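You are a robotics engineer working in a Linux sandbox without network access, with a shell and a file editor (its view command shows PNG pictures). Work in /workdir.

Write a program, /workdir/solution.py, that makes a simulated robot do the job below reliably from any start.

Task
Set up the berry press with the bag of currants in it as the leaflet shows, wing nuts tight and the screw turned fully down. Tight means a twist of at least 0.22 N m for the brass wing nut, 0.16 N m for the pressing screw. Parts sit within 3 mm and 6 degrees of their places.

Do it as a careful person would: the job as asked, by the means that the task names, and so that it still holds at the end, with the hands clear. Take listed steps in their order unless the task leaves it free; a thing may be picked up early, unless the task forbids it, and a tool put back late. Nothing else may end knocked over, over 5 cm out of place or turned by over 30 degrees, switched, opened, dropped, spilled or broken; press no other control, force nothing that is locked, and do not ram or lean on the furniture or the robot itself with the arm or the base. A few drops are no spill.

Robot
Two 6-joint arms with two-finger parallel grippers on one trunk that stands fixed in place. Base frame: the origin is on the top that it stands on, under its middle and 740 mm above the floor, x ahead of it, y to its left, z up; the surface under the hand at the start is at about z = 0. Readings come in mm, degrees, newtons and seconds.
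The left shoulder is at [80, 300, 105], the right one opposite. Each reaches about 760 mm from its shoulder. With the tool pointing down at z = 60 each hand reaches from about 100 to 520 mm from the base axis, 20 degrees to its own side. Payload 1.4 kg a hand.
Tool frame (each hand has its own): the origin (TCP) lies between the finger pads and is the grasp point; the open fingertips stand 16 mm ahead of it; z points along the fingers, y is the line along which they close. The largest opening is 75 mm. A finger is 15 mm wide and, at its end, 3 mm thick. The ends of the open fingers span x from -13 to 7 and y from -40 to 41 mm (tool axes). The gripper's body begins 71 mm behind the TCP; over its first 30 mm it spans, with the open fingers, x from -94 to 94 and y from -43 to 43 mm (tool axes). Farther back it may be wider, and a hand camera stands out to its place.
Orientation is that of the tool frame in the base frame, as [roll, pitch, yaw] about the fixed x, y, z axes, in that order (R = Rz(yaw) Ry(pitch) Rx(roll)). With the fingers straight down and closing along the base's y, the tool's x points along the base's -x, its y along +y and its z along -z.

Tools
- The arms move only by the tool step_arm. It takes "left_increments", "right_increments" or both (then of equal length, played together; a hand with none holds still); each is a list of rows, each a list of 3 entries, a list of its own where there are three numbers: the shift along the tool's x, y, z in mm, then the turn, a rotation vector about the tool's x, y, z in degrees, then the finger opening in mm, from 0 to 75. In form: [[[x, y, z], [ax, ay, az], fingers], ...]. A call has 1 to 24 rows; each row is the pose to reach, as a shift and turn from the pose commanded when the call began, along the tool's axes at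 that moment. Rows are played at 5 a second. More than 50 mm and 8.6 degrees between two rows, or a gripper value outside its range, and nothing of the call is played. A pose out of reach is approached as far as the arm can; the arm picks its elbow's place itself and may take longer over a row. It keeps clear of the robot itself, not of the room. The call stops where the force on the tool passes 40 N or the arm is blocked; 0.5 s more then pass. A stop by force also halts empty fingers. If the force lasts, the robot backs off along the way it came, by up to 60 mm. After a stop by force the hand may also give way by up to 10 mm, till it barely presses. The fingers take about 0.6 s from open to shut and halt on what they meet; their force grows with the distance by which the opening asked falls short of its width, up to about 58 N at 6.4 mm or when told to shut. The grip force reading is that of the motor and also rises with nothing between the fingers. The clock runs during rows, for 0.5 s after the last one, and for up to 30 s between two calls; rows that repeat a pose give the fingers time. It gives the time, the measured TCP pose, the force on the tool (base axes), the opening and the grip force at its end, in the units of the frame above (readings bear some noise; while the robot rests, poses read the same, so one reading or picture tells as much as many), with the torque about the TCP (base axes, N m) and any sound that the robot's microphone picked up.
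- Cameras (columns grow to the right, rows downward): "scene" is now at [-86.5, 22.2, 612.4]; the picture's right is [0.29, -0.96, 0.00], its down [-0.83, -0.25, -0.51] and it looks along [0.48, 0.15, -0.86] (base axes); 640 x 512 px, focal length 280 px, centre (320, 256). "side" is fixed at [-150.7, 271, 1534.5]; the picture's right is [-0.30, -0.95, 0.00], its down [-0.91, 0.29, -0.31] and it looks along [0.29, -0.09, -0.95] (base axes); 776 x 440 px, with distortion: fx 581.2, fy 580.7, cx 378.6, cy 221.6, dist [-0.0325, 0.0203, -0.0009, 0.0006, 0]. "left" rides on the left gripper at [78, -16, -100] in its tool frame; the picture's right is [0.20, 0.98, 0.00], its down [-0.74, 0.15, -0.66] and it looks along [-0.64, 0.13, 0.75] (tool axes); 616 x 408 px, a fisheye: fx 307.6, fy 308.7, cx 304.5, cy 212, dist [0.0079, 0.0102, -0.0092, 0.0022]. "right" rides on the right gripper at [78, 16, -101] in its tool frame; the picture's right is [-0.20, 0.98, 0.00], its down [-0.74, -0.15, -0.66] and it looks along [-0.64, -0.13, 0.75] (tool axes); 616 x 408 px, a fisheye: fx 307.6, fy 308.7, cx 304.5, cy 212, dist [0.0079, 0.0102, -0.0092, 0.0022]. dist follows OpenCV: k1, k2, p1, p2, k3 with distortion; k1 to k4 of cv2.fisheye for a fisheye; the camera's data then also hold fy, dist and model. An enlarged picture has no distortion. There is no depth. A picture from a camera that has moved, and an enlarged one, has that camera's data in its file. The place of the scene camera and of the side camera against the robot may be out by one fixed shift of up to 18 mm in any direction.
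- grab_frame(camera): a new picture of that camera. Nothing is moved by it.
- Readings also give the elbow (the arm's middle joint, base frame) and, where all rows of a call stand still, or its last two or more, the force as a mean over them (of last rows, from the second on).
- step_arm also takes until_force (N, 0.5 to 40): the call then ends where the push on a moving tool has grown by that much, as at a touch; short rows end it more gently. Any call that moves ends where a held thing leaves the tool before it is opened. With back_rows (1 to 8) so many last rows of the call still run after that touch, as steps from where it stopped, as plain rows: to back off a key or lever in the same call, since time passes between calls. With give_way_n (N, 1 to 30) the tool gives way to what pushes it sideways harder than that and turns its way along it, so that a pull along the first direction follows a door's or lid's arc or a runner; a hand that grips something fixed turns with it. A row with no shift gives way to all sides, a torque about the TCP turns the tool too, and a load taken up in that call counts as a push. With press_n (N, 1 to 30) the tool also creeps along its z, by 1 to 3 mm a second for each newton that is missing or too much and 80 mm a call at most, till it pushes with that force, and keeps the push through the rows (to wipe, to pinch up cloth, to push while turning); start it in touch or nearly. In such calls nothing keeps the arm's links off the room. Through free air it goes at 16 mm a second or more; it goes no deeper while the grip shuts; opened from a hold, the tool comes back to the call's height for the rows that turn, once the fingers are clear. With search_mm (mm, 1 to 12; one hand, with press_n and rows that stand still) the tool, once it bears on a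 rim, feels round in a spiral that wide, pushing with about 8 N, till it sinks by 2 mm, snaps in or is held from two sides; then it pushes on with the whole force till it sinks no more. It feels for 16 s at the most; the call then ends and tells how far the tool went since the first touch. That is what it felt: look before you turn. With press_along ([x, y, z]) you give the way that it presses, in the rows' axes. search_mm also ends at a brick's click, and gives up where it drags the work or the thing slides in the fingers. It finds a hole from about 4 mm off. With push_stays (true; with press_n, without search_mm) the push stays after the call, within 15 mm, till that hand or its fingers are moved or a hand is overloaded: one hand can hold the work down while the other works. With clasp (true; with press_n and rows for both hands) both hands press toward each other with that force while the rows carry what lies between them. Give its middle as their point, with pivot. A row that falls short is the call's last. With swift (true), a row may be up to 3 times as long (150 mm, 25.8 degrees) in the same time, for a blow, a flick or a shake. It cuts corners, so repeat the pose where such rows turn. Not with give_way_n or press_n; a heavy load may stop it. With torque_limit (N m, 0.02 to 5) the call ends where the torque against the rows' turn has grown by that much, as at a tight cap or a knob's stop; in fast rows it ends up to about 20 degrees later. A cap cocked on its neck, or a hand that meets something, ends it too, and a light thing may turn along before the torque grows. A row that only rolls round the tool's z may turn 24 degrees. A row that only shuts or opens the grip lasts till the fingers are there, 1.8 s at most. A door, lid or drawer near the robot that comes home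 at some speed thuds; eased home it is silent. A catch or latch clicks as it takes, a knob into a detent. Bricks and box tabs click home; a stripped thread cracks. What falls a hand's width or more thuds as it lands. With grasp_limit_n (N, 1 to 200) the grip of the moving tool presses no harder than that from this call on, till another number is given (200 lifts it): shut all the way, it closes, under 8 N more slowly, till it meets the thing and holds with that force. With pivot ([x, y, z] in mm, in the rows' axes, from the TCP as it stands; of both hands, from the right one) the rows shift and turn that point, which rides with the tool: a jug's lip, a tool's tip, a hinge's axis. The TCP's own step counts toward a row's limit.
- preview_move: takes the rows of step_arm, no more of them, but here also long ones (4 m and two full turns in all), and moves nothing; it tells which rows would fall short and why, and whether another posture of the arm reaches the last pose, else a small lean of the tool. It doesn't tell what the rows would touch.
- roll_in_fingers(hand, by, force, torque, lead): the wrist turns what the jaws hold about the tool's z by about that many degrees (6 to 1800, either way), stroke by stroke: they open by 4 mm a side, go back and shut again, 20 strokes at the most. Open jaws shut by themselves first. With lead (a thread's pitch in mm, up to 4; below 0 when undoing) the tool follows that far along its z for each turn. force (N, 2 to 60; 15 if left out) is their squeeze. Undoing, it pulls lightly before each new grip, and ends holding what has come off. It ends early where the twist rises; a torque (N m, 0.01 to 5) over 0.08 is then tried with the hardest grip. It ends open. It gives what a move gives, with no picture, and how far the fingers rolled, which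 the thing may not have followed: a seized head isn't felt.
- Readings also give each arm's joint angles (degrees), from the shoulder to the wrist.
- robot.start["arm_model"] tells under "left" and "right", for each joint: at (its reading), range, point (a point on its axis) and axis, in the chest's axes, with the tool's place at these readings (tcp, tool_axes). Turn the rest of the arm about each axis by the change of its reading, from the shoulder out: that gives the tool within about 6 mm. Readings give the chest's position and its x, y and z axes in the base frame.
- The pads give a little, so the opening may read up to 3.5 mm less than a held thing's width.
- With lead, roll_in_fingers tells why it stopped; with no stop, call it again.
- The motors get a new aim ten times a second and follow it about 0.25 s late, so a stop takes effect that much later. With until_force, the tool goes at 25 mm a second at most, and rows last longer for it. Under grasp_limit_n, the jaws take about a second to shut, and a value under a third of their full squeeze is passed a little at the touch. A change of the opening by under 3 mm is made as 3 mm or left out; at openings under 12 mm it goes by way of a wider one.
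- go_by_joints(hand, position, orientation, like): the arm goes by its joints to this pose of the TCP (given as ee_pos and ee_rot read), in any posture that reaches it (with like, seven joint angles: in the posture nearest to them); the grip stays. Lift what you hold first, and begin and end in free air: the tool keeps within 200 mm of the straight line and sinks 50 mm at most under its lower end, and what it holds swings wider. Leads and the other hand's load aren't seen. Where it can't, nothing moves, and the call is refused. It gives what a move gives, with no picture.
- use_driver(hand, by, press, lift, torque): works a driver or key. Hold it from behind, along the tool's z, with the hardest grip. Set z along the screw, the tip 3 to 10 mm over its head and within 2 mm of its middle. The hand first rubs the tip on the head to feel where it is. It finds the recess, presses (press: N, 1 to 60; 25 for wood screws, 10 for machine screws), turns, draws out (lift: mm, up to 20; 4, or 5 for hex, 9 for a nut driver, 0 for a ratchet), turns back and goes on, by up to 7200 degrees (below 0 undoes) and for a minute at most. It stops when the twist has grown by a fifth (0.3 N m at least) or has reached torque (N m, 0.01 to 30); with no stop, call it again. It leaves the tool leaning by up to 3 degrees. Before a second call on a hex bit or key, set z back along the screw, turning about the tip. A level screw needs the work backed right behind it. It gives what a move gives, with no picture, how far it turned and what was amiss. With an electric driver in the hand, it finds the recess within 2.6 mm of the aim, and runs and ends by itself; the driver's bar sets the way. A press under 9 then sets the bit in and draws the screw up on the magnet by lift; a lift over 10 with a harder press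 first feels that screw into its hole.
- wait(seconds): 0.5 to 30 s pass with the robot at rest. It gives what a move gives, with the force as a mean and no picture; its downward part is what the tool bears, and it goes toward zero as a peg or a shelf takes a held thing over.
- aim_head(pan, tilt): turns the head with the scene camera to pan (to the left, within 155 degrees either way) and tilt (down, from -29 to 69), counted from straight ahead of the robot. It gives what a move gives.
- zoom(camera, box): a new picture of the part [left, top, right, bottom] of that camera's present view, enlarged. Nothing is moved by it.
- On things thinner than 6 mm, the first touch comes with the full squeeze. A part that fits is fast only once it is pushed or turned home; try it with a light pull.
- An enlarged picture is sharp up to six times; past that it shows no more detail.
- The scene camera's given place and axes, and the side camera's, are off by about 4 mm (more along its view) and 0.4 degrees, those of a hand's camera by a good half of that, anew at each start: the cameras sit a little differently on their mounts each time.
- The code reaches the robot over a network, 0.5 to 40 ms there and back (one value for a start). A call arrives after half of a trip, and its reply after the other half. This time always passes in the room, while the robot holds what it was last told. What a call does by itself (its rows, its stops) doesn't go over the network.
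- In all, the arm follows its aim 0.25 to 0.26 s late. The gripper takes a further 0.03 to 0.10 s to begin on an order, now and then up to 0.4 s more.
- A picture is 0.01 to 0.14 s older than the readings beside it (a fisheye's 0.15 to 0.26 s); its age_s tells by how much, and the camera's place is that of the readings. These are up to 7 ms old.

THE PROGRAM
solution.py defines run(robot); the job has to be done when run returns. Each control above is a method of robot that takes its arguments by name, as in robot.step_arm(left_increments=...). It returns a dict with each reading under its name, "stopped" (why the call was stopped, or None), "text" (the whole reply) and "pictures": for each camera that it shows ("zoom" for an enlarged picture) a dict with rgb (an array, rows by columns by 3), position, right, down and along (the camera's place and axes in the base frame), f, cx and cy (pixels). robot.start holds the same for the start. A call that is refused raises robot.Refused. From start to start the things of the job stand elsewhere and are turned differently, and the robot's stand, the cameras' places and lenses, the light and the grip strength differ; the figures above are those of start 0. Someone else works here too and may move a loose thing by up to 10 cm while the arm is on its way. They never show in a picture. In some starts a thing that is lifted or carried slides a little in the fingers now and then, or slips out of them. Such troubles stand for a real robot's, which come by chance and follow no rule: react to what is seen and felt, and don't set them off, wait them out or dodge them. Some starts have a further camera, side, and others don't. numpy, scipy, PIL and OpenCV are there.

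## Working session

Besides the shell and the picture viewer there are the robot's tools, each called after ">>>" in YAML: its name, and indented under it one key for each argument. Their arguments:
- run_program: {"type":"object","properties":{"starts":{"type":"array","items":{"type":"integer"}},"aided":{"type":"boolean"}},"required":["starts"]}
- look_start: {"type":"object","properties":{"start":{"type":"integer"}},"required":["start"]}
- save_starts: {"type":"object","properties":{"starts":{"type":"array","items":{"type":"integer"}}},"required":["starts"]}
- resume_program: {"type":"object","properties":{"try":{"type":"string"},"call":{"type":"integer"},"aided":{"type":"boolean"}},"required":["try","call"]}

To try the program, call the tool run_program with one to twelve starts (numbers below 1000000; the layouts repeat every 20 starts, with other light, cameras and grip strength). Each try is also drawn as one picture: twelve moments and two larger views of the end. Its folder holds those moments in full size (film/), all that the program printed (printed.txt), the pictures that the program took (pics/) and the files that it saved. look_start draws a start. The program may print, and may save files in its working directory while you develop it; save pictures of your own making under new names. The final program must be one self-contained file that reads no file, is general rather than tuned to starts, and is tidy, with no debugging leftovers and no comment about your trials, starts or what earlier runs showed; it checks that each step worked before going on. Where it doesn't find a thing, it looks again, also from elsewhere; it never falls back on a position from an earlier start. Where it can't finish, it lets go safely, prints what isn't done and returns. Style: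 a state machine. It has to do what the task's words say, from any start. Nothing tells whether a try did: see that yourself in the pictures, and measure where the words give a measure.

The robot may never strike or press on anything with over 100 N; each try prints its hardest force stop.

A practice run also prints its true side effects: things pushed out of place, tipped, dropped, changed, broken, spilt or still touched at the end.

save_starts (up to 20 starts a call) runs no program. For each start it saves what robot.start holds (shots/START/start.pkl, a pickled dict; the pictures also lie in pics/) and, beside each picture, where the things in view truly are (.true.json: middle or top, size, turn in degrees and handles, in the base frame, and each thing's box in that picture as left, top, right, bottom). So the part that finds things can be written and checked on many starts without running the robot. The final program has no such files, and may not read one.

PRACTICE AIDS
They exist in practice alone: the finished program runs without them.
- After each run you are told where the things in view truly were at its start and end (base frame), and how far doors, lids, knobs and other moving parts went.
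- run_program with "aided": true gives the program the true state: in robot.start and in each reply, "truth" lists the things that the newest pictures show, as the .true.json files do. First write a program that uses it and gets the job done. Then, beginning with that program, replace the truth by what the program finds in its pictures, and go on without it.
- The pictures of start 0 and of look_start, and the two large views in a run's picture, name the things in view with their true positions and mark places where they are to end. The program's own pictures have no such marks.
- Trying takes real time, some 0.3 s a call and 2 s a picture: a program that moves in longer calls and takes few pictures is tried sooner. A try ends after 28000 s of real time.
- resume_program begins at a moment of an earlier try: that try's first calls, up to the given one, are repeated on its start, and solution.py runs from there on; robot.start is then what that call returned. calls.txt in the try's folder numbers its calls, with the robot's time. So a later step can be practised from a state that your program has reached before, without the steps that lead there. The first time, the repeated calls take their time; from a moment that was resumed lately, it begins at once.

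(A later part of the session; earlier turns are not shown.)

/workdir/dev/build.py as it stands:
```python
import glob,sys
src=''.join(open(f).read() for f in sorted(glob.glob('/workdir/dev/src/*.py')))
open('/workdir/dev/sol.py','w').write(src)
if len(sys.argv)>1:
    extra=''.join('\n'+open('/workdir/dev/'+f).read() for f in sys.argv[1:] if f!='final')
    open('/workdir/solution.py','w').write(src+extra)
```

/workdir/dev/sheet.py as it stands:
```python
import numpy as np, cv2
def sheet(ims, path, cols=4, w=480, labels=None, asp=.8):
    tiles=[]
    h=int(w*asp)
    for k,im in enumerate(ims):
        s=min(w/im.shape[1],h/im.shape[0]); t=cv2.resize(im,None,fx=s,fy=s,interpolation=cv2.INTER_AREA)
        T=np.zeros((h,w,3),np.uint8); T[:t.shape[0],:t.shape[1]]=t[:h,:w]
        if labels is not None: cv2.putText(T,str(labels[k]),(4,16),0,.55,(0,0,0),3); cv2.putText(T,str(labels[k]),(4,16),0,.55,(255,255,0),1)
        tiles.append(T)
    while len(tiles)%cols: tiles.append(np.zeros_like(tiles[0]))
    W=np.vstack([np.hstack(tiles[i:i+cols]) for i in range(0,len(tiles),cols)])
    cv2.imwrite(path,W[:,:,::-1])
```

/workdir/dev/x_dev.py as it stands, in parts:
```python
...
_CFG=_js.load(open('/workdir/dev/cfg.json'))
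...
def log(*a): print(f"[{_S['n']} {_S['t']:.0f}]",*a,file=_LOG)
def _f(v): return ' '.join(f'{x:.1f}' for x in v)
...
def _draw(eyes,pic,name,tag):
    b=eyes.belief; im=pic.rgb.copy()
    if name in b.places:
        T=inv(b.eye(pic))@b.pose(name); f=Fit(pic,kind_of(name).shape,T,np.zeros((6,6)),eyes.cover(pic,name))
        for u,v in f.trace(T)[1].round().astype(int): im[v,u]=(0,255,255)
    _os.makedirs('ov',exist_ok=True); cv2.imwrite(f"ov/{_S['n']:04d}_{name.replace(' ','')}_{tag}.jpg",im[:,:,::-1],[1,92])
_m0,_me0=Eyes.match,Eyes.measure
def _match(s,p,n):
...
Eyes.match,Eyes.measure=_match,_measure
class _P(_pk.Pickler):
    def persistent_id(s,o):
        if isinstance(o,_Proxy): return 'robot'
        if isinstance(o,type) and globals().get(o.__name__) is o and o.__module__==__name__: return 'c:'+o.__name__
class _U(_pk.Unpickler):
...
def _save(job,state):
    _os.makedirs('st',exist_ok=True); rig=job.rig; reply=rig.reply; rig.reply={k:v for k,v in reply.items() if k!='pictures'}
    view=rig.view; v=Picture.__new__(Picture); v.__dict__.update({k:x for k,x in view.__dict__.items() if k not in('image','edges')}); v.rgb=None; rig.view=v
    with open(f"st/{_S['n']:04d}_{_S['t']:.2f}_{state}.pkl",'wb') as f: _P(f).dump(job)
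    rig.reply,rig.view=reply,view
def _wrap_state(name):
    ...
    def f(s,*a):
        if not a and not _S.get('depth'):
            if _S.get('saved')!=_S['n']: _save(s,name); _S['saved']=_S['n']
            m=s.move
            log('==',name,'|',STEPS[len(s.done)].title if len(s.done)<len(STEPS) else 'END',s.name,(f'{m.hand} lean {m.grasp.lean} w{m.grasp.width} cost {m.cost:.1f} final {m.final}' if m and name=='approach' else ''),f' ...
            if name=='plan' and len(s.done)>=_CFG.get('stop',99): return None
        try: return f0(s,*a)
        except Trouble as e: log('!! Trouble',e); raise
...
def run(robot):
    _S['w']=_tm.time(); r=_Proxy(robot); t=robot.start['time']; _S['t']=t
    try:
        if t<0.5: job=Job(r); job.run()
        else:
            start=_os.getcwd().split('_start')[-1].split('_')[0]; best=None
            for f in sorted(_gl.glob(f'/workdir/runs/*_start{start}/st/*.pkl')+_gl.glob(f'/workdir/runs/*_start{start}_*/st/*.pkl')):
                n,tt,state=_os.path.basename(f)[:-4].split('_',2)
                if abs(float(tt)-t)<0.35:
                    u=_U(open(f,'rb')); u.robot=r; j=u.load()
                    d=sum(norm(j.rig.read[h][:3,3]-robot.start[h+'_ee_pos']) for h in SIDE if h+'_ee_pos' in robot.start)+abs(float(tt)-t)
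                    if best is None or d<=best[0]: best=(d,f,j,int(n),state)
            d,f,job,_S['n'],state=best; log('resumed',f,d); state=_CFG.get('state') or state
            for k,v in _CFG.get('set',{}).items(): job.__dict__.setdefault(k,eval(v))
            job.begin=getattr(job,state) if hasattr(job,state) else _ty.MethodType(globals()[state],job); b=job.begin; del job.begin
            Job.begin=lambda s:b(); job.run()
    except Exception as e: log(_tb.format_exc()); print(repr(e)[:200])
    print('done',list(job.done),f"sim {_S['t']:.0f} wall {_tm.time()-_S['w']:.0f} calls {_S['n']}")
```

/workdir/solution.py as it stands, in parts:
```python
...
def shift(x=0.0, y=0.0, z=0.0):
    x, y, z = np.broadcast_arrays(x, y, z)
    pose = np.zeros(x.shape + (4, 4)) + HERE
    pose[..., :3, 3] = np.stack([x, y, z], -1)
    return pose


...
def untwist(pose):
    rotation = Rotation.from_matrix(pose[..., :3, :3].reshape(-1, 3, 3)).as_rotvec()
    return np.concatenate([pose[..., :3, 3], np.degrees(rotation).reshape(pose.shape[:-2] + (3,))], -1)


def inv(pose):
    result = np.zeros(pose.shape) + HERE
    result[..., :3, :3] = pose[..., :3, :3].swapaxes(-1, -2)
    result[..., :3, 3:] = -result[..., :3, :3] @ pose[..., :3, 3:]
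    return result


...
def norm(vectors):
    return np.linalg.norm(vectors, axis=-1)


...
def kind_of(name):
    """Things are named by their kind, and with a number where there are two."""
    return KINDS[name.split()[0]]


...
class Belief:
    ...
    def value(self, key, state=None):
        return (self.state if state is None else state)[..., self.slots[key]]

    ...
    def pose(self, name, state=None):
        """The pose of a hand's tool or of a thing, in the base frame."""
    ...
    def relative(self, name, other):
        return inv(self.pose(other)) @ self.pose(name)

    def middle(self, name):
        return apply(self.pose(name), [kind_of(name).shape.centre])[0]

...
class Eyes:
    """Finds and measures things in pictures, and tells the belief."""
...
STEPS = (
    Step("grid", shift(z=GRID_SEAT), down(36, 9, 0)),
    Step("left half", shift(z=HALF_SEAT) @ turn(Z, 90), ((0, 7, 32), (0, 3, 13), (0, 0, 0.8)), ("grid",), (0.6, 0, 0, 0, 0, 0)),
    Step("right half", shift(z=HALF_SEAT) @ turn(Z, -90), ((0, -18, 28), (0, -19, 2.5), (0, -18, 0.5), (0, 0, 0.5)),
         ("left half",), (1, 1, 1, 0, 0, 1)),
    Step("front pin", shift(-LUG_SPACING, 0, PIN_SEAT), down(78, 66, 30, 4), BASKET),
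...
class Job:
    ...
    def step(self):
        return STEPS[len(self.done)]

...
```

```bash
cd /workdir/dev && cat src/f_rig.py src/g_eyes.py src/h_places.py
```

```text
# ---------------------------------------------------------------------------------- the robot

ROW_SHIFT, ROW_TURN, ROWS_PER_CALL, ROWS_PER_SECOND = 48, 8.3, 24, 5


class Rig:
    """The robot's controls. It keeps each tool's commanded pose, its aim, and gives the readings to the belief."""

    def __init__(self, robot, belief):
        self.robot, self.belief = robot, belief
        self.reply, self.read, self.gap = None, {}, {}
        self.asked_gap = dict.fromkeys(SIDE, WIDE_OPEN)
        self.take(robot.start)
        self.aim = dict(self.read)
        self.view = Picture("scene", robot.start["pictures"]["scene"])

    def take(self, reply):
        self.reply = reply
        for hand in SIDE:
            pose = shift(*reply[hand + "_ee_pos"])
            pose[:3, :3] = Rotation.from_euler("xyz", reply[hand + "_ee_rot"], degrees=True).as_matrix()
            self.read[hand], self.gap[hand] = pose, reply[hand + "_finger_gap"]
            joints = solve(shoulder(hand), pose)
            if np.isfinite(joints).all():
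                self.belief.moved(hand, joints)
        return reply

    def force(self, hand):
        return np.array(self.reply[hand + "_ft_force"])

    def play(self, hand, poses, **options):
        """Command tool poses, given as the readings would give them. Returns why it stopped, or None."""
        if not np.isfinite(poses).all():
            raise Trouble("a pose is out of reach")
        for first in range(0, len(poses), ROWS_PER_CALL):
            some = poses[first:first + ROWS_PER_CALL]
            rows = [[row[:3], row[3:], float(self.asked_gap[hand])] for row in untwist(inv(self.aim[hand]) @ some).tolist()]
            try:
                self.take(self.robot.step_arm(**{hand + "_increments": rows}, **options))
            except self.robot.Refused as refusal:
                raise Trouble(f"a move was refused: {refusal}") from refusal
            lost = self.reply["stopped"] or "out of reach" in self.reply["text"]
            self.aim[hand] = self.read[hand] if lost else some[-1]
            if self.reply["stopped"]:
                return self.reply["stopped"]
        return None

    def travel(self, hand, waypoints, strides):
        """Move through free air along straight lines in joint space, by so many mm a row."""
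        self.aim[hand], poses = self.read[hand], []
        for (start, end), stride in zip(itertools.pairwise([self.belief.joints[hand], *waypoints]), strides):
            fine = links(shoulder(hand), np.linspace(start, end, 60))[-1]
            moves = untwist(inv(fine[:-1]) @ fine[1:])
            sizes = np.maximum(norm(moves[:, :3]) / stride, norm(moves[:, 3:]) / min(ROW_TURN, stride / 3))
            rows = np.r_[0, np.cumsum(sizes + 1e-9)]
            shares = np.interp(np.linspace(0, rows[-1], int(1.05 * rows[-1]) + 2)[1:], rows, np.linspace(0, 1, 60))
            poses += list(links(shoulder(hand), start + shares[:, None] * (end - start))[-1])
        stopped = self.play(hand, np.array(poses + poses[-1:]))
        if stopped:
            raise Trouble(f"the {hand} arm was stopped: {stopped}")
        self.settle(hand)

    def go(self, hand, joints, above_all=False):
        """Move to these joint readings by a way that is clear for the arm and for what it holds."""
        held = self.belief.held_by(hand)
        load = apply(self.belief.relative(held, hand), kind_of(held).shape.cloud(7)) if held else None
        gap = self.gap[hand] if held else self.asked_gap[hand]
        route = Room(self.belief, hand, above_all=above_all).route(joints, gap, load) if joint_room(joints) > 0 else None
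        if route is None:
            raise Trouble(f"there is no clear way for the {hand} arm")
        out, across, back = route
        self.travel(hand, out + across + back, [13] * len(out) + [30 if held else ROW_SHIFT] * len(across) + [13] * len(back))

    def parked(self, hand):
        return norm(self.belief.joints[hand] - park_joints(hand)) < 10

    def park(self, hand):
        if not self.parked(hand):
            self.go(hand, park_joints(hand), True)

    def readings_for(self, hand, tools):
        return links(shoulder(hand), self.belief.joints_for(hand, tools))[-1]

    def offset(self, hand):
        """Where the tool truly is, less where it is read to be."""
        return self.belief.pose(hand)[:3, 3] - self.read[hand][:3, 3]

    def settle(self, hand):
        """In free air, where the tool rests shows where its command aims, but for the scatter of friction."""
        error = untwist(inv(self.aim[hand]) @ self.read[hand])
        self.aim[hand] = self.aim[hand] @ twist(np.interp(norm(error[:3]), (1, 4), (0.45, 0.8)) * error)

    def line(self, hand, end, speed, **options):
        """Move the aim in a straight line. Returns why it stopped, or None."""
        step = untwist(inv(self.aim[hand]) @ end)
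        count = int(max(norm(step[:3]) * ROWS_PER_SECOND / speed, norm(step[3:]) / 5)) + 1
        shares = np.r_[np.linspace(0, 1, count + 1)[1:], 1]
        return self.play(hand, self.aim[hand] @ twist(shares[:, None] * step), **options)

    def glide(self, hand, tool, speed=60):
        """Bring the tool to a pose close by, through free air."""
        stopped = self.line(hand, self.readings_for(hand, tool), speed)
        if stopped:
            raise Trouble(f"the {hand} arm was stopped: {stopped}")
        self.settle(hand)

    def nudge(self, hand, offset, speed=30, **options):
        """Shift the aim, whatever the tool touches. Returns why it stopped, or None."""
        return self.line(hand, shift(*offset) @ self.aim[hand], speed, **options)

    def relax(self, hand):
        """Stop pushing: take the aim back to where the tool is."""
        if norm(self.aim[hand][:3, 3] - self.read[hand][:3, 3]) > 1.5:
            self.line(hand, self.read[hand], 30)

    def grip(self, hand, gap, rows=1, **options):
        self.asked_gap[hand] = gap
        self.play(hand, np.array([self.aim[hand]] * rows), **options)
        return self.gap[hand]

    def pause(self, seconds):
        self.take(self.robot.wait(seconds=seconds))

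    def picture(self, camera):
        return Picture(camera, self.robot.grab_frame(camera=camera)["pictures"][camera])

    def close_up(self, point, radius):
        """An enlarged picture of the scene camera round a point. The head turns there if need be."""
        def frame():
            centre = apply(inv(self.belief.eye(self.view)), [point])[0]
            pixels = self.view.project(centre + radius * np.vstack([np.eye(3), -np.eye(3)]))
            return pixels.min(0), pixels.max(0)

        if not self.view.shows(np.array(frame()), 0).all():
            ray = np.array(point) - (0, 0, self.view.stated[2, 3])
            pan, tilt = np.degrees([np.arctan2(ray[1], ray[0] + 80), np.arctan2(-ray[2], norm(ray[:2]) + 80)])
            self.take(self.robot.aim_head(pan=float(pan), tilt=float(min(tilt, 66))))
            self.view = self.picture("scene")
        low, high = frame()
        size = self.view.size * np.clip(((high - low) / self.view.size).max(), 1 / 6, 1)
        corner = np.clip((low + high - size) / 2, 0, self.view.size - size)
        reply = self.robot.zoom(camera="scene", box=[*corner.tolist(), *(corner + size).tolist()])
        return Picture("scene", reply["pictures"]["zoom"])


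# ---------------------------------------------------------------------------------- seeing

GOOD_MATCH, SURE_MATCH = 0.42, 0.55
SWEEP = ((450, 180), (480, 450), (330, 680), (100, 600), (250, 420), (150, 150))


def model_noise(shape, pose):
    """The covariance of a body's twist that the flaws of its model leave, most along the line of sight."""
    sight = shape.centre - inv(pose)[:3, 3]
    noise = np.diag([0.2 ** 2] * 3 + [np.degrees(0.15 / shape.radius) ** 2] * 3)
    noise[:3, :3] += np.outer(sight, sight) * (0.15 / shape.radius) ** 2
    lever = np.eye(6)
    lever[:3, 3:] = np.radians(np.cross(np.eye(3), shape.centre))
    return lever @ noise @ lever.T


def on_top(name, spread, turned):
    """The sigmas of a thing that can slide on what it stands on."""
    return np.array([spread, spread, 0, 0, 0, turned if kind_of(name).period else 0])


class Eyes:
    """Finds and measures things in pictures, and tells the belief."""

    def __init__(self, rig):
        self.rig, self.belief = rig, rig.belief

    def cover(self, picture, but=None):
        """A test for points, in the camera's axes, that the robot or a thing hides."""
        eye = inv(self.belief.eye(picture))
        bodies = [(kind_of(name).shape, eye @ self.belief.pose(name)) for name in self.belief.places if name != but]
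        bodies += [(gripper_shape(round(self.rig.gap[hand])), eye @ self.belief.pose(hand)) for hand in SIDE]
        bodies.append((MAST, eye))
        centres, radii = [], []
        for hand in SIDE:
            points, sizes = balls_at(hand, 0, self.belief.frames(hand))
            thick = sizes > (40 if hand == picture.camera else 14.5)
            centres.append(apply(eye, points[thick]))
            radii.append(sizes[thick])
        return lambda points: hidden(points, bodies) | behind_balls(points, np.vstack(centres), np.concatenate(radii))

    def match(self, picture, name):
        """The best fit of a thing near where it is expected, with what the filter needs to use it."""
        pose, slopes = self.belief.linearise(
            lambda state: inv(self.belief.eye(picture, state)) @ self.belief.pose(name, state))
        shape = kind_of(name).shape
        noise = model_noise(shape, pose)
        covariance = slopes @ self.belief.covariance @ slopes.T + noise
        return Fit(picture, shape, pose, covariance, self.cover(picture, name)).best(), pose, slopes, noise

    def absorb(self, found, pose, slopes, noise):
        noise = noise + np.linalg.inv(found.information + 1e-4 * np.eye(6))
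        self.belief.observe(slopes, untwist(inv(pose) @ found.pose), noise)

    def measure(self, picture, name, doubt=None, least=GOOD_MATCH):
        """Refine a thing's place from a picture. With doubt, it may have moved that much. Says if it was seen."""
        before = self.belief.covariance.copy()
        if doubt is not None:
            self.belief.loosen(name, doubt)
        match = self.match(picture, name)
        if match[0] is None or match[0].quality < least * kind_of(name).clarity:
            self.belief.covariance = before
            return False
        self.absorb(*match)
        return True

    def follow(self, picture, name, doubt, most):
        """Measure a thing that has moved little, as a rule, but may have moved more."""
        clarity = kind_of(name).clarity
        before, matches = self.belief.covariance.copy(), []
        for sigmas, handicap in ((np.zeros(6) if doubt is None else doubt, 0), (most, 0.06)):
            self.belief.loosen(name, sigmas)
            match = self.match(picture, name)
            quality = match[0].quality - handicap if match[0] else 0
            matches.append((quality, sigmas, match))
            self.belief.covariance = before.copy()
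            if quality > 0.62 * clarity:
                break
        quality, sigmas, match = max(matches, key=lambda entry: entry[0])
        if quality < GOOD_MATCH * clarity:
            return False
        self.belief.loosen(name, sigmas)
        self.absorb(*match)
        return True

    def glance(self, name, doubt=None, least=GOOD_MATCH):
        """Measure a thing in a close-up of the scene camera."""
        picture = self.rig.close_up(self.belief.middle(name), kind_of(name).shape.radius + 25)
        return self.measure(picture, name, doubt, least)

    def top_view(self, picture, centre, reach, margin=180):
        return TopView(picture, self.belief.eye(picture), self.cover(picture), centre, reach, margin)

    def identify(self, name, views):
        """Place a thing where it best matches the views of the table. Says if it was found."""
        kind = kind_of(name)
        candidates = [(score, pose, view.picture) for view in views
                      for rest in range(len(kind.rests)) for score, pose in view.search(kind, rest) if score > 0.3]
        matches = []
        self.belief.places.pop(name, None)
        others = cKDTree(np.vstack([apply(self.belief.pose(other), kind_of(other).shape.cloud(3)) for other in self.belief.places]))
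        candidates = [candidate for candidate in sorted(candidates, key=lambda candidate: -candidate[0])[:40]
                      if (others.query(apply(candidate[1], kind.shape.cloud(7)), distance_upper_bound=5)[0] < 5).mean() < 0.2]
        for score, pose, picture in candidates[:5]:
            self.belief.put(name, "table", pose, on_top(name, 5, 5))
            found = self.match(picture, name)[0]
            if found and found.quality >= SURE_MATCH * kind.clarity:
                matches.append((score + found.quality, pose, picture))
        if not matches:
            self.belief.places.pop(name, None)
            return False
        _, pose, picture = max(matches, key=lambda match: match[0])
        self.belief.put(name, "table", pose, on_top(name, 5, 5))
        match = self.match(picture, name)
        self.belief.loosen(name, on_top(name, 40, 20))
        self.absorb(*match)
        for view in views:
            body = (kind.shape, inv(self.belief.eye(view.picture)) @ self.belief.pose(name))
            view.hide(lambda points: hidden(points, [body]))
        if name == "holder":
            self.look_into_holder(picture if picture.camera != "scene" else
                                  self.rig.close_up(self.belief.middle(name) + (0, 0, 20), 100))
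        return True

    def identify_missing(self, views):
        for name in THINGS:
            if name in self.belief.missing and ("holder" in self.belief.places or not name.startswith("pin")):
                self.identify(name, views)

    def look_down(self, hand, point):
        """Look for the missing things round a point of the table, with a hand's camera."""
        for joints in viewpoints(self.belief, hand, point, 330, (0, 0))[:1]:
            self.rig.go(hand, joints, above_all=True)
            picture = self.rig.picture(hand)
            for name in self.belief.places:
                if name in THINGS and norm(self.belief.middle(name) - point) < 250:
                    self.measure(picture, name, least=SURE_MATCH)
            if "holder" in self.belief.places and norm(self.belief.middle("holder") - point) < 250:
                self.look_into_holder(picture)
            self.identify_missing([self.top_view(picture, point, 170)])

    def stand_in_holder(self, name, hole, yaw=0):
        self.belief.put(name, "holder", hole @ shift(z=HOLDER_FLOOR) @ turn(Z, yaw),
                        (0.4, 0.4, 0.3, 1.5, 1.5, 12 if kind_of(name).period else 0), hole @ shift(z=HOLDER_TOP / 2))

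    def look_into_holder(self, picture):
        """Find the pins in their holes, and the screw if it stands in its own."""
        pins = [name for name in self.belief.missing if name.startswith("pin")]
        for hole in PIN_HOLES:
            if pins:
                self.stand_in_holder(pins[0], hole)
                if self.measure(picture, pins[0]):
                    pins.pop(0)
                else:
                    del self.belief.places[pins[0]]
        if "screw" in self.belief.missing:
            qualities = {}
            for yaw in range(0, 180, 30):
                self.stand_in_holder("screw", SCREW_HOLE, yaw)
                found = self.match(picture, "screw")[0]
                qualities[yaw] = found.quality if found else 0
            self.stand_in_holder("screw", SCREW_HOLE, max(qualities, key=qualities.get))
            if not self.measure(picture, "screw", least=0.65):
                del self.belief.places["screw"]
        self.measure(picture, "holder")

    def table_views(self):
        return [self.top_view(self.rig.close_up((x, y, 20), 230), (x, y), 150)
                for y in range(600, -601, -300) for x in (190, 490)]

    def survey(self):
        """Set the scene camera right by the arms' feet, then find the things on the table."""
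        for hand in SIDE:
            self.belief.put("foot " + hand, "table", shift(*shoulder(hand)[:2, 3]), np.zeros(6))
            self.glance("foot " + hand)
        views = [self.top_view(self.rig.close_up((700, y, 60), 420), (800, y), 300, 500) for y in (-300, 300)]
        for name in ("leaflet", "basin"):
            self.identify(name, views)
        self.identify_missing(self.table_views())


# ---------------------------------------------------------------------------------- the leaflet

GRID_SEAT, HALF_SEAT = RECESS_FLOOR + 0.2, TRAY_FLOOR + 1
PIN_SEAT = HALF_SEAT + TOP_LUG - PIN_SHAFT
BAG_SEAT = GRID_SEAT + GRID_HEIGHT
DISC_SEAT = BAG_SEAT + 52
NUT_START, NUT_SEAT, NUT_PITCH = 168.6, POST_SHOULDER + YOKE_EYE, 1.75
SCREW_START, SCREW_SEAT, SCREW_PITCH = 156.3, DISC_SEAT + 28, 6


@dataclass(frozen=True)
class Stop:
    """A point on a part's way, given from its seat. It is steered there to a tolerance, or with none, pushed there."""
    up: float
    tolerance: float = 0
    aside: float = 0
    guided: bool = True

    @property
    def offset(self):
        return shift(0, self.aside, self.up)


@dataclass(frozen=True, eq=False)
class Step:
    """A step of the leaflet: where a part is put, in the press's axes, and the way by which it comes there.

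    At guided stops the part lines up with those of the guiding steps, in the given shares of their twist.
    A threaded part is then turned down by its travel.
    """
    title: str
    seat: np.ndarray
    way: tuple
    guides: tuple = ()
    shares: tuple = (1, 1, 0, 0, 0, 1)
    travel: float = 0

    @property
    def kind(self):
        return self.title.split()[-1]

    @property
    def seats(self):
        """The seat in each of the turns that it allows."""
        return self.seat @ (turn(Z, np.arange(0, 360, 15)) if self.travel else symmetries(KINDS[self.kind]))


BASKET = ("left half", "right half")
PIN_WAY = (Stop(78), Stop(66, 0.8), Stop(57), Stop(30), Stop(6), Stop(4, 1.2, guided=False))
NUT_WAY = (Stop(23), Stop(11.5, 0.9), Stop(1))
STEPS = (
    Step("grid", shift(z=GRID_SEAT), (Stop(36), Stop(9.5, 1), Stop(0.5))),
    Step("left half", shift(z=HALF_SEAT) @ turn(Z, 90), (Stop(32, 0, 7), Stop(13, 2.5, 3), Stop(0.8, 1)),
         ("grid",), (0.6, 0, 0, 0, 0, 0)),
    Step("right half", shift(z=HALF_SEAT) @ turn(Z, -90),
         (Stop(28, 0, -18), Stop(3, 2.5, -19), Stop(0.5, 1.3, -18), Stop(0.5, 1)), ("left half",), (1, 1, 1, 0, 0, 1)),
    Step("front pin", shift(-LUG_SPACING, 0, PIN_SEAT), PIN_WAY, BASKET),
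    Step("back pin", shift(LUG_SPACING, 0, PIN_SEAT), PIN_WAY, BASKET),
    Step("bag", shift(z=BAG_SEAT), (Stop(100), Stop(86, 2.5), Stop(40), Stop(8), Stop(2, 1.1))),
    Step("disc", shift(z=DISC_SEAT), (Stop(48), Stop(32, 0.9), Stop(22), Stop(1, guided=False)), BASKET),
    Step("yoke", shift(z=POST_SHOULDER), (Stop(48), Stop(36, 0.9), Stop(25), Stop(0.5))),
    Step("left nut", shift(0, POST_SPACING, NUT_START), NUT_WAY, travel=NUT_START - NUT_SEAT),
    Step("right nut", shift(0, -POST_SPACING, NUT_START), NUT_WAY, travel=NUT_START - NUT_SEAT),
    Step("screw", shift(z=SCREW_START), (Stop(22), Stop(10, 1.2), Stop(0.5)), ("yoke",), travel=SCREW_START - SCREW_SEAT),
)
PARTS = ("grid", "half 1", "half 2", "pin 1", "pin 2", "bag", "disc", "yoke", "nut 1", "nut 2", "screw")
```

```bash
cd /workdir/dev && sed -n 1,270p src/i_job.py
```

```text
# ---------------------------------------------------------------------------------- the job

SLIP = np.array([1.5, 0.2, 1.5, 0.5, 3, 0.5])
SETTLING = np.array([1.5, 1.5, 2, 1, 1, 1])
PLACE_SHIFT, PLACE_TURN, LUG_MISS = 2.2, 4, 1.7
NUT_TWIST, SCREW_TWIST = 0.36, 0.3
MOST_TROUBLES, MOST_CORRECTIONS = 7, 3
SET_DOWN = (Stop(25), Stop(1, 2.5))
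CORRECTION = (Stop(1), Stop(1, guided=False), Stop(0.8, 0.9, guided=False))


class Job:
    """The state machine. Each state is a method that returns the next one."""

    def __init__(self, robot):
        self.belief = Belief()
        self.rig = Rig(robot, self.belief)
        self.eyes = Eyes(self.rig)
        self.done, self.seats = {}, {}
        self.troubles, self.corrections = Counter(), Counter()
        self.name = self.move = self.way = self.hand = self.turning = None
        self.banned = []

    @property
    def step(self):
        return next((step for step in STEPS if step.title not in self.done), None)

    @property
    def kind(self):
        return self.name.split()[0]

    def run(self):
        state = self.begin
        while state:
            try:
                state = state()
            except Trouble as trouble:
                state = self.react(state, trouble)

    def react(self, state, trouble):
        title = self.step.title if self.step else "end"
        print(f"{title}: {trouble}")
        self.troubles[title] += 1
        if state == self.finish:
            return self.report
        if self.troubles[title] > MOST_TROUBLES + 1 or self.step is None:
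            return self.finish
        if "press" not in self.belief.places:
            return self.survey
        return self.give_up if self.troubles[title] > MOST_TROUBLES else self.recover

    # ---- finding things

    def begin(self):
        for hand in SIDE:
            self.rig.travel(hand, [self.belief.joints[hand] - (0, 30, 0, 0, 0, 0), park_joints(hand)], [ROW_SHIFT] * 2)
        return self.survey

    def survey(self):
        self.eyes.survey()
        if "press" not in self.belief.places or not self.eyes.glance("press"):
            raise Trouble("the press is not to be seen")
        return self.calibrate

    def calibrate(self):
        """Learn each arm's errors by looking at the press in different postures."""
        for hand in SIDE:
            self.take_hand(hand)
            for wrist in ((0, 0), (40, 70), (-40, 70), (-40, -70), (40, -70)):
                for joints in viewpoints(self.belief, hand, self.belief.middle("press"), 270, wrist)[:1]:
                    self.rig.go(hand, joints, above_all=True)
                    self.eyes.measure(self.rig.picture(hand), "press")
        return self.sweep

    def sweep(self):
        """Look with the hands' cameras for whatever the head has not found."""
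        for hand in reversed(SIDE):
            for x, y in SWEEP:
                if self.belief.missing:
                    self.take_hand(hand)
                    self.eyes.look_down(hand, (x, y * SIDE[hand], 0))
        return self.plan

    def search(self):
        """Look for the present part over the whole table."""
        self.park()
        self.eyes.identify_missing(self.eyes.table_views())
        self.sweep()
        if self.name not in self.belief.places:
            raise Trouble(f"the {self.kind} is not to be seen")
        return self.plan

    def hunt(self):
        """The part is not where it was: look for it round there."""
        places = self.belief.places
        lost = "holder" if places[self.name].parent == "holder" else self.name
        centre = self.belief.middle(lost)
        gone = [name for name in places if lost in (name, places[name].parent)]
        if places[lost].parent in SIDE:
            del places[lost]
        self.park()
        for name in gone:
            places.pop(name, None)
        self.eyes.identify(lost, [self.eyes.top_view(self.rig.close_up((*centre[:2], 20), 230), centre, 140)])
        return self.plan

    def take_hand(self, hand):
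        """Work with this hand from now on, the other being out of the way."""
        self.rig.park(*set(SIDE) - {hand})
        self.hand = hand

    def park(self):
        for hand in SIDE:
            self.rig.park(hand)

    # ---- choosing a move

    def anchor(self, guided=True):
        """The axes in which the present step's seat is given: the press's, moved along with the guides."""
        pivot = shift(*self.step.seat[:3, 3])
        errors = [untwist(inv(pivot) @ self.belief.relative(self.done[guide], "press") @ inv(self.seats[guide]) @ pivot)
                  for guide in self.step.guides if guided]
        error = twist(np.mean(errors or [np.zeros(6)], 0) * self.step.shares)
        return self.belief.pose("press") @ pivot @ error @ inv(pivot)

    def target(self, stop):
        """The pose of the part at a stop of its way."""
        base = self.anchor(stop.guided or self.step.title == "right half") if self.move.final else HERE
        return base @ stop.offset @ self.move.seat

    def nearly_seated(self, step, name):
        pose = self.belief.relative(name, "press")
        return (self.belief.places[name].parent == "press" and norm(pose[:2, 3] - step.seat[:2, 3]) < 9
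                and tilt_of(pose) < (2.5 if step.kind in ("grid", "half") else 15))

    def plan(self):
        step = self.step
        if step is None:
            return self.finish
        names = [name for name in PARTS if name.startswith(step.kind) and name not in self.done.values()]
        known = [name for name in names if name in self.belief.places]
        if not known:
            self.name = names[0]
            return self.search
        seated = [name for name in known if self.nearly_seated(step, name)]
        if seated and step.travel:
            self.name = seated[0]
            return self.prepare_nut if step.kind == "nut" else self.prepare_screw
        self.way = CORRECTION if seated else step.way
        seats = self.anchor() @ step.seats
        if seated:
            seats = seats[abs(wrap(yaw_of(seats) - yaw_of(self.belief.pose(seated[0])))) < 20]
        offsets = self.anchor() @ np.array([stop.offset for stop in self.way]) @ inv(self.anchor())
        moves = {name: plan_move(self.belief, name, offsets @ seats[:, None], bool(seated), self.banned)
                 for name in seated or known}
        if not any(moves.values()):
            raise Trouble(f"no hand can take the {step.kind} to its place")
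        self.name, self.move = min(((name, move) for name, move in moves.items() if move), key=lambda pair: pair[1].cost)
        if self.move.final:
            self.move.seat = inv(self.way[-1].offset) @ inv(self.anchor()) @ self.move.seat
        else:
            self.way = SET_DOWN
        place = self.belief.places[self.name]
        place.remainder = place.remainder @ self.move.symmetry
        self.take_hand(self.move.hand)
        return self.approach

    # ---- picking up

    def grasping(self, distance=0):
        return back_off(self.belief.pose(self.name) @ self.move.grasp.tool, distance, self.move.grasp.rise)

    def look_at_pick(self, doubt=0):
        """Measure the part that is about to be taken, and what it stands in. Says if it was seen."""
        picture = self.rig.picture(self.hand)
        parent = self.belief.places[self.name].parent
        if parent != "table":
            seen = self.eyes.measure(picture, parent, on_top(parent, doubt, doubt) * (parent == "holder"))
            return self.eyes.measure(picture, self.name) or (seen and parent == "press")
        return self.eyes.measure(picture, self.name, on_top(self.name, doubt, doubt))

    def approach(self):
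        self.rig.asked_gap[self.hand] = self.move.grasp.opening
        self.rig.go(self.hand, self.belief.joints_for(self.hand, self.grasping(HOVER)))
        return self.grasp if self.look_at_pick(3) else self.hunt

    def grasp(self):
        hand, grasp = self.hand, self.move.grasp
        self.rig.glide(hand, self.grasping(18), 40)
        if not self.look_at_pick(0.5):
            return self.hunt
        for _ in range(4):
            self.rig.glide(hand, self.grasping(), 30)
            self.look_at_pick()
            if norm(self.grasping()[:3, 3] - self.belief.pose(hand)[:3, 3]) < 1.5:
                break
        gap = self.rig.grip(hand, 0, 3, grasp_limit_n=kind_of(self.name).squeeze)
        if not grasp.width - 4.5 < gap < grasp.width + 3.5:
            raise Trouble(f"the fingers shut to {gap:.0f} mm, not on the {self.kind}")
        self.belief.hand_on(self.name, hand, inv(grasp.tool), (1, 0, 1, 0, 1, grasp.round), (0.5, 0.3, 0.5, 1, 1, 1),
                            inv(grasp.tool) @ grasp.frame)
        if self.way is CORRECTION:
            self.look(SLIP)
            return self.fit
        self.rig.nudge(hand, (0, 0, self.move.lift), 50)
        self.look(SLIP)
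        return self.carry

    # ---- putting down

    def gripping(self):
        return self.rig.gap[self.hand] > min(self.move.grasp.width - 4, 5)

    def look(self, doubt):
        """Measure the held part in the fingers, and what it goes to."""
        if not self.gripping():
            raise Trouble(f"the {self.kind} has slipped out of the fingers")
        picture = self.rig.picture(self.hand)
        if self.move.final and norm(self.belief.relative(self.name, "press")[:2, 3]) < 130:
            self.eyes.measure(picture, "press")
            for guide in self.step.guides:
                self.eyes.measure(picture, self.done[guide], on_top(self.done[guide], 0.3, 0.2))
        return self.eyes.follow(picture, self.name, doubt, 4 * SLIP)

    def placing(self, stop, deeper=0):
        return shift(z=-deeper) @ self.target(stop) @ self.belief.relative(self.hand, self.name)

    def miss(self, stop):
        """How far the foot of the part is from a stop: sideways, and its highest point upward."""
        kind = kind_of(self.name)
        foot = kind.shape.corners[kind.shape.corners[:, 2] < 1]
        misses = apply(self.belief.pose(self.name), foot) - apply(self.target(stop), foot)
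        return norm(misses[:, :2]).max() if kind.period else norm(misses[:, :2].mean(0)), misses[:, 2].mean()

    def steer(self, stop):
        """Bring the held part to a stop, looking and correcting. Says if it got there."""
        for attempt in range(10):
            self.rig.glide(self.hand, self.placing(stop), 30)
            self.look(SLIP / 4)
            sideways, upward = self.miss(stop)
            if max(sideways, abs(upward) / 2) < stop.tolerance * (1 + 0.08 * attempt):
                return True
        return False

    def push(self, stop):
        """Lower the held part to a stop, along whatever guides it. Says if it got there."""
        for deeper in (0, 2.5):
            self.rig.line(self.hand, self.rig.readings_for(self.hand, self.placing(stop, deeper)), 25, until_force=14)
            self.look(SLIP / 2)
            if self.miss(stop)[1] < 2.5:
                return True
        return False

    def carry(self):
        self.rig.go(self.hand, self.belief.joints_for(self.hand, self.placing(self.way[0])))
        if not self.look(SLIP):
            raise Trouble(f"the {self.kind} is not to be seen in the fingers")
        return self.fit

    def fit(self):
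        for stop in self.way[1:]:
            arrived = self.steer(stop) if stop.tolerance else self.push(stop)
            if not arrived and not (stop.tolerance and stop is self.way[-1] and self.miss(stop)[1] < 2.5):
                self.withdraw(stop)
                raise Trouble(f"the {self.kind} does not go into its place")
        return self.release

    def withdraw(self, stop):
```

```bash
cd /workdir/dev && sed -n 270,520p src/i_job.py; cat lg tr ov.py offl.py
```

```text
    def withdraw(self, stop):
        """Take the part back along its way."""
        self.rig.relax(self.hand)
        for earlier in self.way[:self.way.index(stop)][::-1]:
            self.rig.line(self.hand, self.rig.readings_for(self.hand, self.placing(earlier)), 40)

    def release(self):
        hand, grasp = self.hand, self.move.grasp
        self.rig.relax(hand)
        self.rig.grip(hand, grasp.opening)
        self.belief.hand_on(self.name, "press" if self.move.final else "table", self.move.seat, ON_TOP, SETTLING)
        self.rig.glide(hand, back_off(self.belief.pose(hand), HOVER, grasp.rise))
        if self.move.final:
            return self.check
        return self.plan if self.look_at_pick() else self.hunt

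    # ---- checking

    def astray(self, step, name):
        """How far a part is from its place, as a share of what is put up with."""
        kind = kind_of(name)
        pose = inv(shift(z=-step.travel) @ step.seat) @ self.belief.relative(name, "press")
        turned = wrap(yaw_of(pose), kind.period) if kind.period and not step.travel else 0
        middle = kind.shape.centre * (1 if step.kind == "half" else (0, 0, 1))
        return max(norm(apply(pose, [middle])[0] - middle) / PLACE_SHIFT, np.hypot(turned, tilt_of(pose)) / PLACE_TURN)

    def inspect(self, picture, doubt=None):
        """Measure the press, the basket and the present part. Says if that was seen."""
        self.eyes.measure(picture, "press")
        for name in self.done.values():
            if name.startswith(("half", "pin")):
                self.eyes.measure(picture, name, on_top(name, 0.6, 0.5))
        return self.eyes.measure(picture, self.name, doubt)

    def check(self):
        """See that the part has come to rest in its place, and that those before it have kept theirs."""
        step, name = self.step, self.name
        if not self.inspect(self.rig.picture(self.hand)) or step.kind == "bag":
            for joints in viewpoints(self.belief, self.hand, self.belief.middle(name), 210, (0, 0))[:1]:
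                self.rig.go(self.hand, joints)
            picture = self.rig.picture(self.hand)
            if not self.inspect(picture) and not self.eyes.measure(picture, name, (3, 3, 10, 4, 4, 3)):
                return self.hunt
        if step.travel:
            return self.plan
        loose = step.kind == "half" and "front pin" not in self.done and self.miss(Stop(0))[0] > LUG_MISS
        self.seats[step.title], self.done[step.title] = self.move.seat, name
        for other in STEPS:
            wrong = other.title in self.done and (self.astray(other, self.done[other.title]) > 1 or loose and other is step)
            if wrong and self.corrections[other.title] < MOST_CORRECTIONS:
                self.corrections[other.title] += 1
                del self.done[other.title]
                break
        return self.plan

    # ---- turning the nuts

    def height_left(self):
        return self.belief.relative(self.name, "press")[2, 3] - self.step.seat[2, 3] + self.step.travel

    def turned(self, degrees, pitch, doubt):
        """Note that the threaded part has been turned clockwise."""
        place = self.belief.places[self.name]
        place.remainder = place.remainder @ shift(z=-pitch * degrees / 360) @ turn(Z, -degrees)
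        self.belief.loosen(self.name, (0.1, 0.1, 0.05 + pitch / 20, 0.2, 0.2, doubt))

    def look_at_thread(self):
        picture = self.rig.picture(self.hand)
        self.eyes.measure(picture, "press")
        if not self.eyes.follow(picture, self.name, None, (1, 1, 2, 1, 1, 25)):
            raise Trouble(f"the {self.kind} is not to be seen on its thread")

    def around(self, bearings, up=0, out=0):
        """The readings for the turning tool at bearings about the threaded part."""
        centre = shift(*self.belief.pose(self.name)[:3, 3])
        return self.rig.readings_for(self.hand, self.turning.tools(centre @ shift(z=up), bearings, out))

    def bearing(self):
        return self.turning.bearing(self.belief.pose(self.name), self.belief.pose(self.hand))

    def resistance(self):
        """The torque about the threaded part's axis that the tool meets in turning clockwise."""
        lever = (self.belief.pose(self.hand)[:3, 3] - self.belief.pose(self.name)[:3, 3]) / 1000
        return self.rig.reply[self.hand + "_moment"][2] + np.cross(lever, self.rig.force(self.hand))[2]

    def enter(self, turning, bearing, gap):
        """Bring the turning tool down beside the threaded part."""
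        self.turning = turning
        self.take_hand(turning.hand)
        self.rig.grip(self.hand, gap, grasp_limit_n=10)
        self.rig.go(self.hand, solve(shoulder(self.hand), self.around(bearing, ENTRY_HEIGHT)))
        self.look_at_thread()
        self.rig.line(self.hand, self.around(bearing), 40)
        self.rig.settle(self.hand)
        self.look_at_thread()

    def leave(self):
        """Let go of the threaded part, and count it as done if it is down."""
        self.rig.nudge(self.hand, (0, 0, ENTRY_HEIGHT), 40)
        self.look_at_thread()
        if self.height_left() > 2.5:
            raise Trouble(f"the {self.kind} is stuck {self.height_left():.0f} mm above its seat")
        self.done[self.step.title] = self.name
        return self.plan

    def prepare_nut(self):
        turning = plan_strokes(self.belief, self.name, self.height_left())
        self.enter(turning, turning.first, NUT_OPENING)
        return self.wind

    def swing(self, end, stride, sink=0, **options):
        start = self.bearing()
        shares = np.r_[np.linspace(0, 1, int(abs(end - start) / stride) + 2)[1:], 1]
        return self.rig.play(self.hand, self.around(start + shares * (end - start), -sink * shares), **options)

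    def wind(self):
        """One stroke: take the nut by its hub or across its wings, and swing round it."""
        hand, turning = self.hand, self.turning
        if len(turning.drags) > MOST_STROKES:
            raise Trouble("the nut turns without getting tight")
        bearings = np.arange(turning.first, turning.last, -2)
        skews = abs(wrap(bearings - yaw_of(self.belief.pose(self.name)), 180))
        start = bearings[np.argmax((skews < 18) | (skews > 82))]
        self.swing(start, 7.5)
        self.rig.settle(hand)
        self.rig.grip(hand, 0, grasp_limit_n=45)
        start, slow = self.bearing(), self.height_left() < 1.3
        stopped = self.swing(turning.last, 2.5 if slow else 7.5, NUT_PITCH * (start - turning.last) / 360, torque_limit=0.2)
        tight = stopped and self.height_left() < 3 and self.tighten_nut()
        if not stopped:
            turning.drags.append(self.resistance())
        self.turned(start - self.bearing(), NUT_PITCH, 5)
        self.rig.grip(hand, NUT_OPENING)
        if tight:
            return self.leave
        turning.drags += [0.1] * bool(stopped)
        self.look_at_thread()
        return self.wind

    def tighten_nut(self):
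        """Twist on in small steps till the nut is tight. Says if it is."""
        self.rig.grip(self.hand, 0, grasp_limit_n=200)
        needed, pivot = NUT_TWIST + self.turning.drag, shift(*self.belief.pose(self.name)[:3, 3] - self.rig.offset(self.hand))
        for _ in range(14):
            if self.resistance() > needed or self.bearing() < self.turning.last - 3:
                break
            if self.rig.line(self.hand, pivot @ turn(Z, -1.5) @ inv(pivot) @ self.rig.aim[self.hand], 20):
                break
        tight = self.resistance() > needed
        self.rig.line(self.hand, self.rig.read[self.hand], 20)
        return tight

    # ---- turning the screw

    def prepare_screw(self):
        self.enter(plan_stirring(self.belief, self.name, self.height_left()), yaw_of(self.belief.pose(self.name)) + 55, 0)
        return self.stir

    def stir(self):
        """Push the screw's bar round with the shut fingers, till it stops."""
        hand, turning = self.hand, self.turning
        bearing = self.bearing()
        for _ in range(3):
            if len(turning.drags) > MOST_STIRS:
                raise Trouble("the screw turns without getting tight")
            angles = np.linspace(0, 30 if self.height_left() < 2.5 else 60, 4)[1:]
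            stopped = self.rig.play(hand, self.around(bearing - angles, -SCREW_PITCH * angles / 360))
            bearing -= angles[-1]
            ahead = wrap(yaw_of(self.belief.pose(self.name)) - self.bearing() + BAR_LEAD + 45, 180) - 45
            self.turned(max(ahead, 0) * (ahead < 100), SCREW_PITCH, 2)
            if stopped or wrap(self.bearing() - bearing) > 28:
                return self.tighten_screw
            turning.drags.append(self.resistance())
        self.look_at_thread()
        return self.stir

    def tighten_screw(self):
        """Push on along the tangent till the screw is tight."""
        hand, start = self.hand, self.bearing()
        needed, tangent = SCREW_TWIST + self.turning.drag, turn(Z, start)[:3, 1] * -1
        self.rig.line(hand, shift(*10 * tangent) @ self.rig.read[hand], 40)
        for _ in range(16):
            if self.resistance() > needed or wrap(start - self.bearing()) > 25 or self.rig.nudge(hand, 3.5 * tangent):
                break
        tight = self.resistance() > needed
        self.rig.relax(hand)
        self.turned(wrap(start - self.bearing()), SCREW_PITCH, 4)
        if not tight:
            self.turning.drags += [self.turning.drag] * 5
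            self.look_at_thread()
            return self.stir
        self.rig.line(hand, self.around(self.bearing() + 25), 40)
        return self.leave

    # ---- when something has gone wrong, and at the end

    def recover(self):
        hand = self.hand
        if hand and self.belief.held_by(hand):
            if not self.gripping():
                self.rig.pause(1)
                return self.hunt
            self.look(SLIP)
            if self.way is CORRECTION:
                return self.release
            return self.set_aside if self.troubles[self.step.title] % 3 == 0 else self.carry
        if hand and not self.rig.parked(hand):
            self.rig.relax(hand)
            self.rig.grip(hand, min(self.rig.gap[hand] + 20, WIDE_OPEN))
            self.rig.nudge(hand, (0, 0, 15))
        if self.name in self.belief.places and self.name not in self.done.values():
            if self.move:
                self.banned.append((self.move.hand, self.move.grasp))
            self.park()
            if not self.eyes.glance(self.name, on_top(self.name, 3, 10)):
                return self.hunt
        return self.plan

    def set_aside(self):
        """Put the held part down on the table, to take it afresh."""
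        self.banned.append((self.hand, self.move.grasp))
        move = plan_rest(self.belief, self.name, self.hand, self.move.grasp)
        if move:
            self.move, self.way = move, SET_DOWN
        return self.carry

    def give_up(self):
        if self.hand and self.belief.held_by(self.hand) and self.gripping():
            self.set_aside()
            self.carry()
            self.fit()
            self.release()
        return self.finish

    def finish(self):
        for hand in SIDE:
            if self.belief.held_by(hand):
                self.rig.grip(hand, WIDE_OPEN)
                del self.belief.places[self.belief.held_by(hand)]
        self.park()
        return self.report

    def report(self):
        undone = [step.title for step in STEPS
                  if step.title not in self.done or self.astray(step, self.done[step.title]) > 3 / PLACE_SHIFT]
        print("Not done: " + ", ".join(undone) if undone else "The press is set up.")


def run(robot):
    Job(robot).run()
#!/bin/bash
# lg run from to [grep -v pattern]
awk -v a=$2 -v b=$3 '{n=substr($1,2)+0} n>=a && n<=b' /workdir/runs/$1/log.txt | grep -vE "${4:-ZZZZ}" | sed 's/> step_arm />/; s/  */ /g; s/| -*0.0 -*0.0 -*0.0 g/g/; s/stopped in row/STOP/; s/the force on the tool changed by as much as was asked.*/force/; s/ | on [a-z]* [-0-9. ]*|/ |/' | cut -c1-${W:-200}
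#!/bin/bash
# compact trace: tr run from to name-regex
awk -v a=$2 -v b=$3 '{n=substr($1,2)+0} n>=a && n<=b' /workdir/runs/$1/log.txt | grep -E "see . ($4)|  > |==|!!" | sed 's/> step_arm />/; s/  */ /g; s/| -*0.0 -*0.0 -*0.0 g/g/; s/ M .* gap/ gap/; s/stopped in row \([0-9]*\) ([a-z ]*): the force on the tool changed.*/STOP\1/; s/ wall.*//; s/see \(.\) \(.*\) \(OK\|NO\) \(q[0-9.]*\).*| \(press\|at\)/=> \1 \2 \3 \4/; s/ @ [-0-9. ]* F/ F/' | awk '/=>/{sub(/^\[[0-9 ]*\]/,""); printf "%s",$0; next}{printf "\n%s",$0}' | cut -c1-${W:-220}; echo
import sys,glob,cv2,os
sys.path.insert(0,'/workdir/dev')
from sheet import sheet
d=sys.argv[1]; d=d if os.path.isdir(d) else '/workdir/runs/'+d; fs=[]
cols=3; w=616
for a in sys.argv[2:]:
    if a.startswith('c='): cols=int(a[2:]); continue
    if a.startswith('w='): w=int(a[2:]); continue
    n,_,k=a.partition(':')
    fs+=sorted(glob.glob(f'{d}/ov/{int(n):04d}_{k}*.jpg'))[:1]
sheet([cv2.imread(f)[:,:,::-1] for f in fs],'/workdir/m.png',min(cols,len(fs)),w,[os.path.basename(f) for f in fs],asp=408/616)
from sol import *
import sol,pickle,time,json,glob
from sheet import sheet
np.set_printoptions(precision=2,suppress=True,linewidth=170)
def truth(s):
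    th={}
    for f in glob.glob(f'/workdir/shots/{s%20}/pics/*.true.json'):
        for t in json.load(open(f))['things']: th[(t['name'],tuple(t['centre']))]=t
    out={}
    for t in th.values():
        n=t['name']; k=[k for k in('holder','grid','half','pin','bag','disc','yoke','nut','screw','leaflet','basin') if k in n][0]
        c=t['centre']; T=shift(c[0],c[1])@turn(Z,t['yaw'])
        if k in('grid','yoke'): T=T@turn(Z,90)
        if k=='half': T=T@turn(Z,180)@shift(-26.5)
        if k=='pin': T=T@shift(z=6)
        if k=='screw': T=T@KINDS['screw'].rests[0]@shift(z=-43) if t['tilt']>45 else T@shift(z=6)
        if k=='screw' and t['tilt']>45: T[2,3]=6.6
        if k=='leaflet': T=T@turn(Z,90)@shift(-96)
        if k in('half','pin','nut'): k+=' 2' if k+' 1' in out else ' 1'
        out[k]=T
    return out
class FakeRig:
    def __init__(s,b): s.belief=b; s.gap={h:75 for h in SIDE}
def mkpic(d):
    p=Picture.__new__(Picture); p.__dict__.update(d); p.camera='scene'; return p
def draw(eyes,pic,names=None,scale=1):
    b=eyes.belief; im=cv2.resize(pic.rgb,None,fx=scale,fy=scale,interpolation=cv2.INTER_CUBIC).copy()
    for n in names or b.places:
        T=inv(b.eye(pic))@b.pose(n); f=Fit(pic,kind_of(n).shape,T,np.zeros((6,6)),eyes.cover(pic,n))
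        for u,v in ((f.trace(T)[1]+.5)*scale-.5).round().astype(int): im[v,u]=(0,255,255)
    return im
def load(s):
    L=pickle.load(open(f'/workdir/runs/006_start{s}/log.pkl','rb'))[:-1]
    b=Belief(); b.joints=L[0][2]; return b,Eyes(FakeRig(b)),{t:mkpic(d) for t,d,_ in L}
STARTS=[0,1,2,3,4,6,7,8,10,13,15,17]
import os
class _U(pickle.Unpickler):
    def persistent_load(s,i): return None if i=='robot' else getattr(sol,i[2:])
def state(run,n=None):
    fs=sorted(glob.glob(f'/workdir/runs/{run}/st/*.pkl')); fs=[f for f in fs if n is None or int(os.path.basename(f)[:4])<=n]
    return _U(open(fs[-1],'rb')).load()
def picture(run,n):
    f=glob.glob(f'/workdir/runs/{run}/pics/{n:03d}_*.json')[0]; d=json.load(open(f)); d['rgb']=cv2.imread(f[:-4]+'png')[:,:,::-1].copy()
    c=f[:-5].split('_')[-1]; return Picture('scene' if c=='zoom' else c,d)
```

```bash
cd /workdir/dev && python3 - <<'EOF'
s=open('x_dev.py').read()
old=s[s.index("_m0,_me0=Eyes.match"):s.index("class _P(")]
new='''_m0,_ab0,_id0=Eyes.match,Eyes.absorb,Eyes.identify
def _match(s,p,n):
    r=_m0(s,p,n); _S['m']=r; return r
def _absorb(s,*m): _S['m']=m; return _ab0(s,*m)
def _seer(f0):
    def _measure(s,p,n,*a,**k):
        ok=f0(s,p,n,*a,**k); f,pose=_S['m'][:2]; b=s.belief; par=b.places[n].parent
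        c=shift(*kind_of(n).shape.centre)
        log('    see',p.camera[0],n,'OK' if ok else 'NO',f'q{f.quality:.2f} n{f.points} inn {_f(untwist(inv(pose@c)@f.pose@c))}' if f else '',f'| on {par} {_f(b.value(n))}',f"| press {_f(untwist(b.relative(n,'press')))}" if 'press' in b.places and n!='press' and norm(b.relative(n,'press')[:2,3])<125 else f'| at {_f(b.pose(n)[:3,3])}')
        if _CFG.get('draw') and (n not in('press',) or not ok or _CFG['draw']>1): _draw(s,p,n,'ok' if ok else 'no')
        return ok
    return _measure
def _identify(s,n,v):
    ok=_id0(s,n,v); log('    identify',n,(f"q{_S['m'][0].quality:.2f} " if _S['m'][0] else '')+_f(s.belief.middle(n)) if ok else 'NO'); return ok
Eyes.match,Eyes.absorb,Eyes.identify,Eyes.measure,Eyes.follow=_match,_absorb,_identify,_seer(Eyes.measure),_seer(Eyes.follow)
'''
s=s.replace(old,new)
s=s.replace("STEPS[len(s.done)].title if len(s.done)<len(STEPS) else 'END'","s.step.title if s.step else 'END'")
s=s.replace("""        if not a and not _S.get('depth'):
            if _S.get('saved')!=_S['n']: _save(s,name); _S['saved']=_S['n']""","""        if not a:
            if _S.get('saved')!=_S['n'] and _sys._getframe(1).f_code.co_name=='run': _save(s,name); _S['saved']=_S['n']""")
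s=s.replace("""    print('done',list(job.done),f"sim""","""    log('FINAL',{k:_f(untwist(job.belief.relative(v,'press'))) for k,v in job.done.items()})
    print('done',len(job.done),dict(job.troubles),dict(job.corrections),f"sim""")
open('x_dev.py','w').write(s)
EOF
echo '{"draw":1,"stop":99,"states":["survey","calibrate","sweep","plan","approach","grasp","carry","fit","release","hunt","search","check","prepare_nut","wind","tighten_nut","prepare_screw","stir","tighten_screw","leave","recover","set_aside","give_up","finish"]}' > cfg.json
python3 build.py x_dev.py && python3 -c "
import ast;ast.parse(open('/workdir/solution.py').read())"; df -h /workdir | tail -1; du -sh /workdir/runs; ls /workdir/runs | tail -20
```

```text
/dev/vda        252G  3.0G   79G   4% /
1.6G	/workdir/runs
006_start7
006_start8
007_start0
007_start10
007_start3
008_start0
009_start0
009_start10
009_start3
009_start7
010_start0
011_start3
012_start7
013_start7
014_start7
015_start7
016_start7
017_start7
018_start7
019_start7
```

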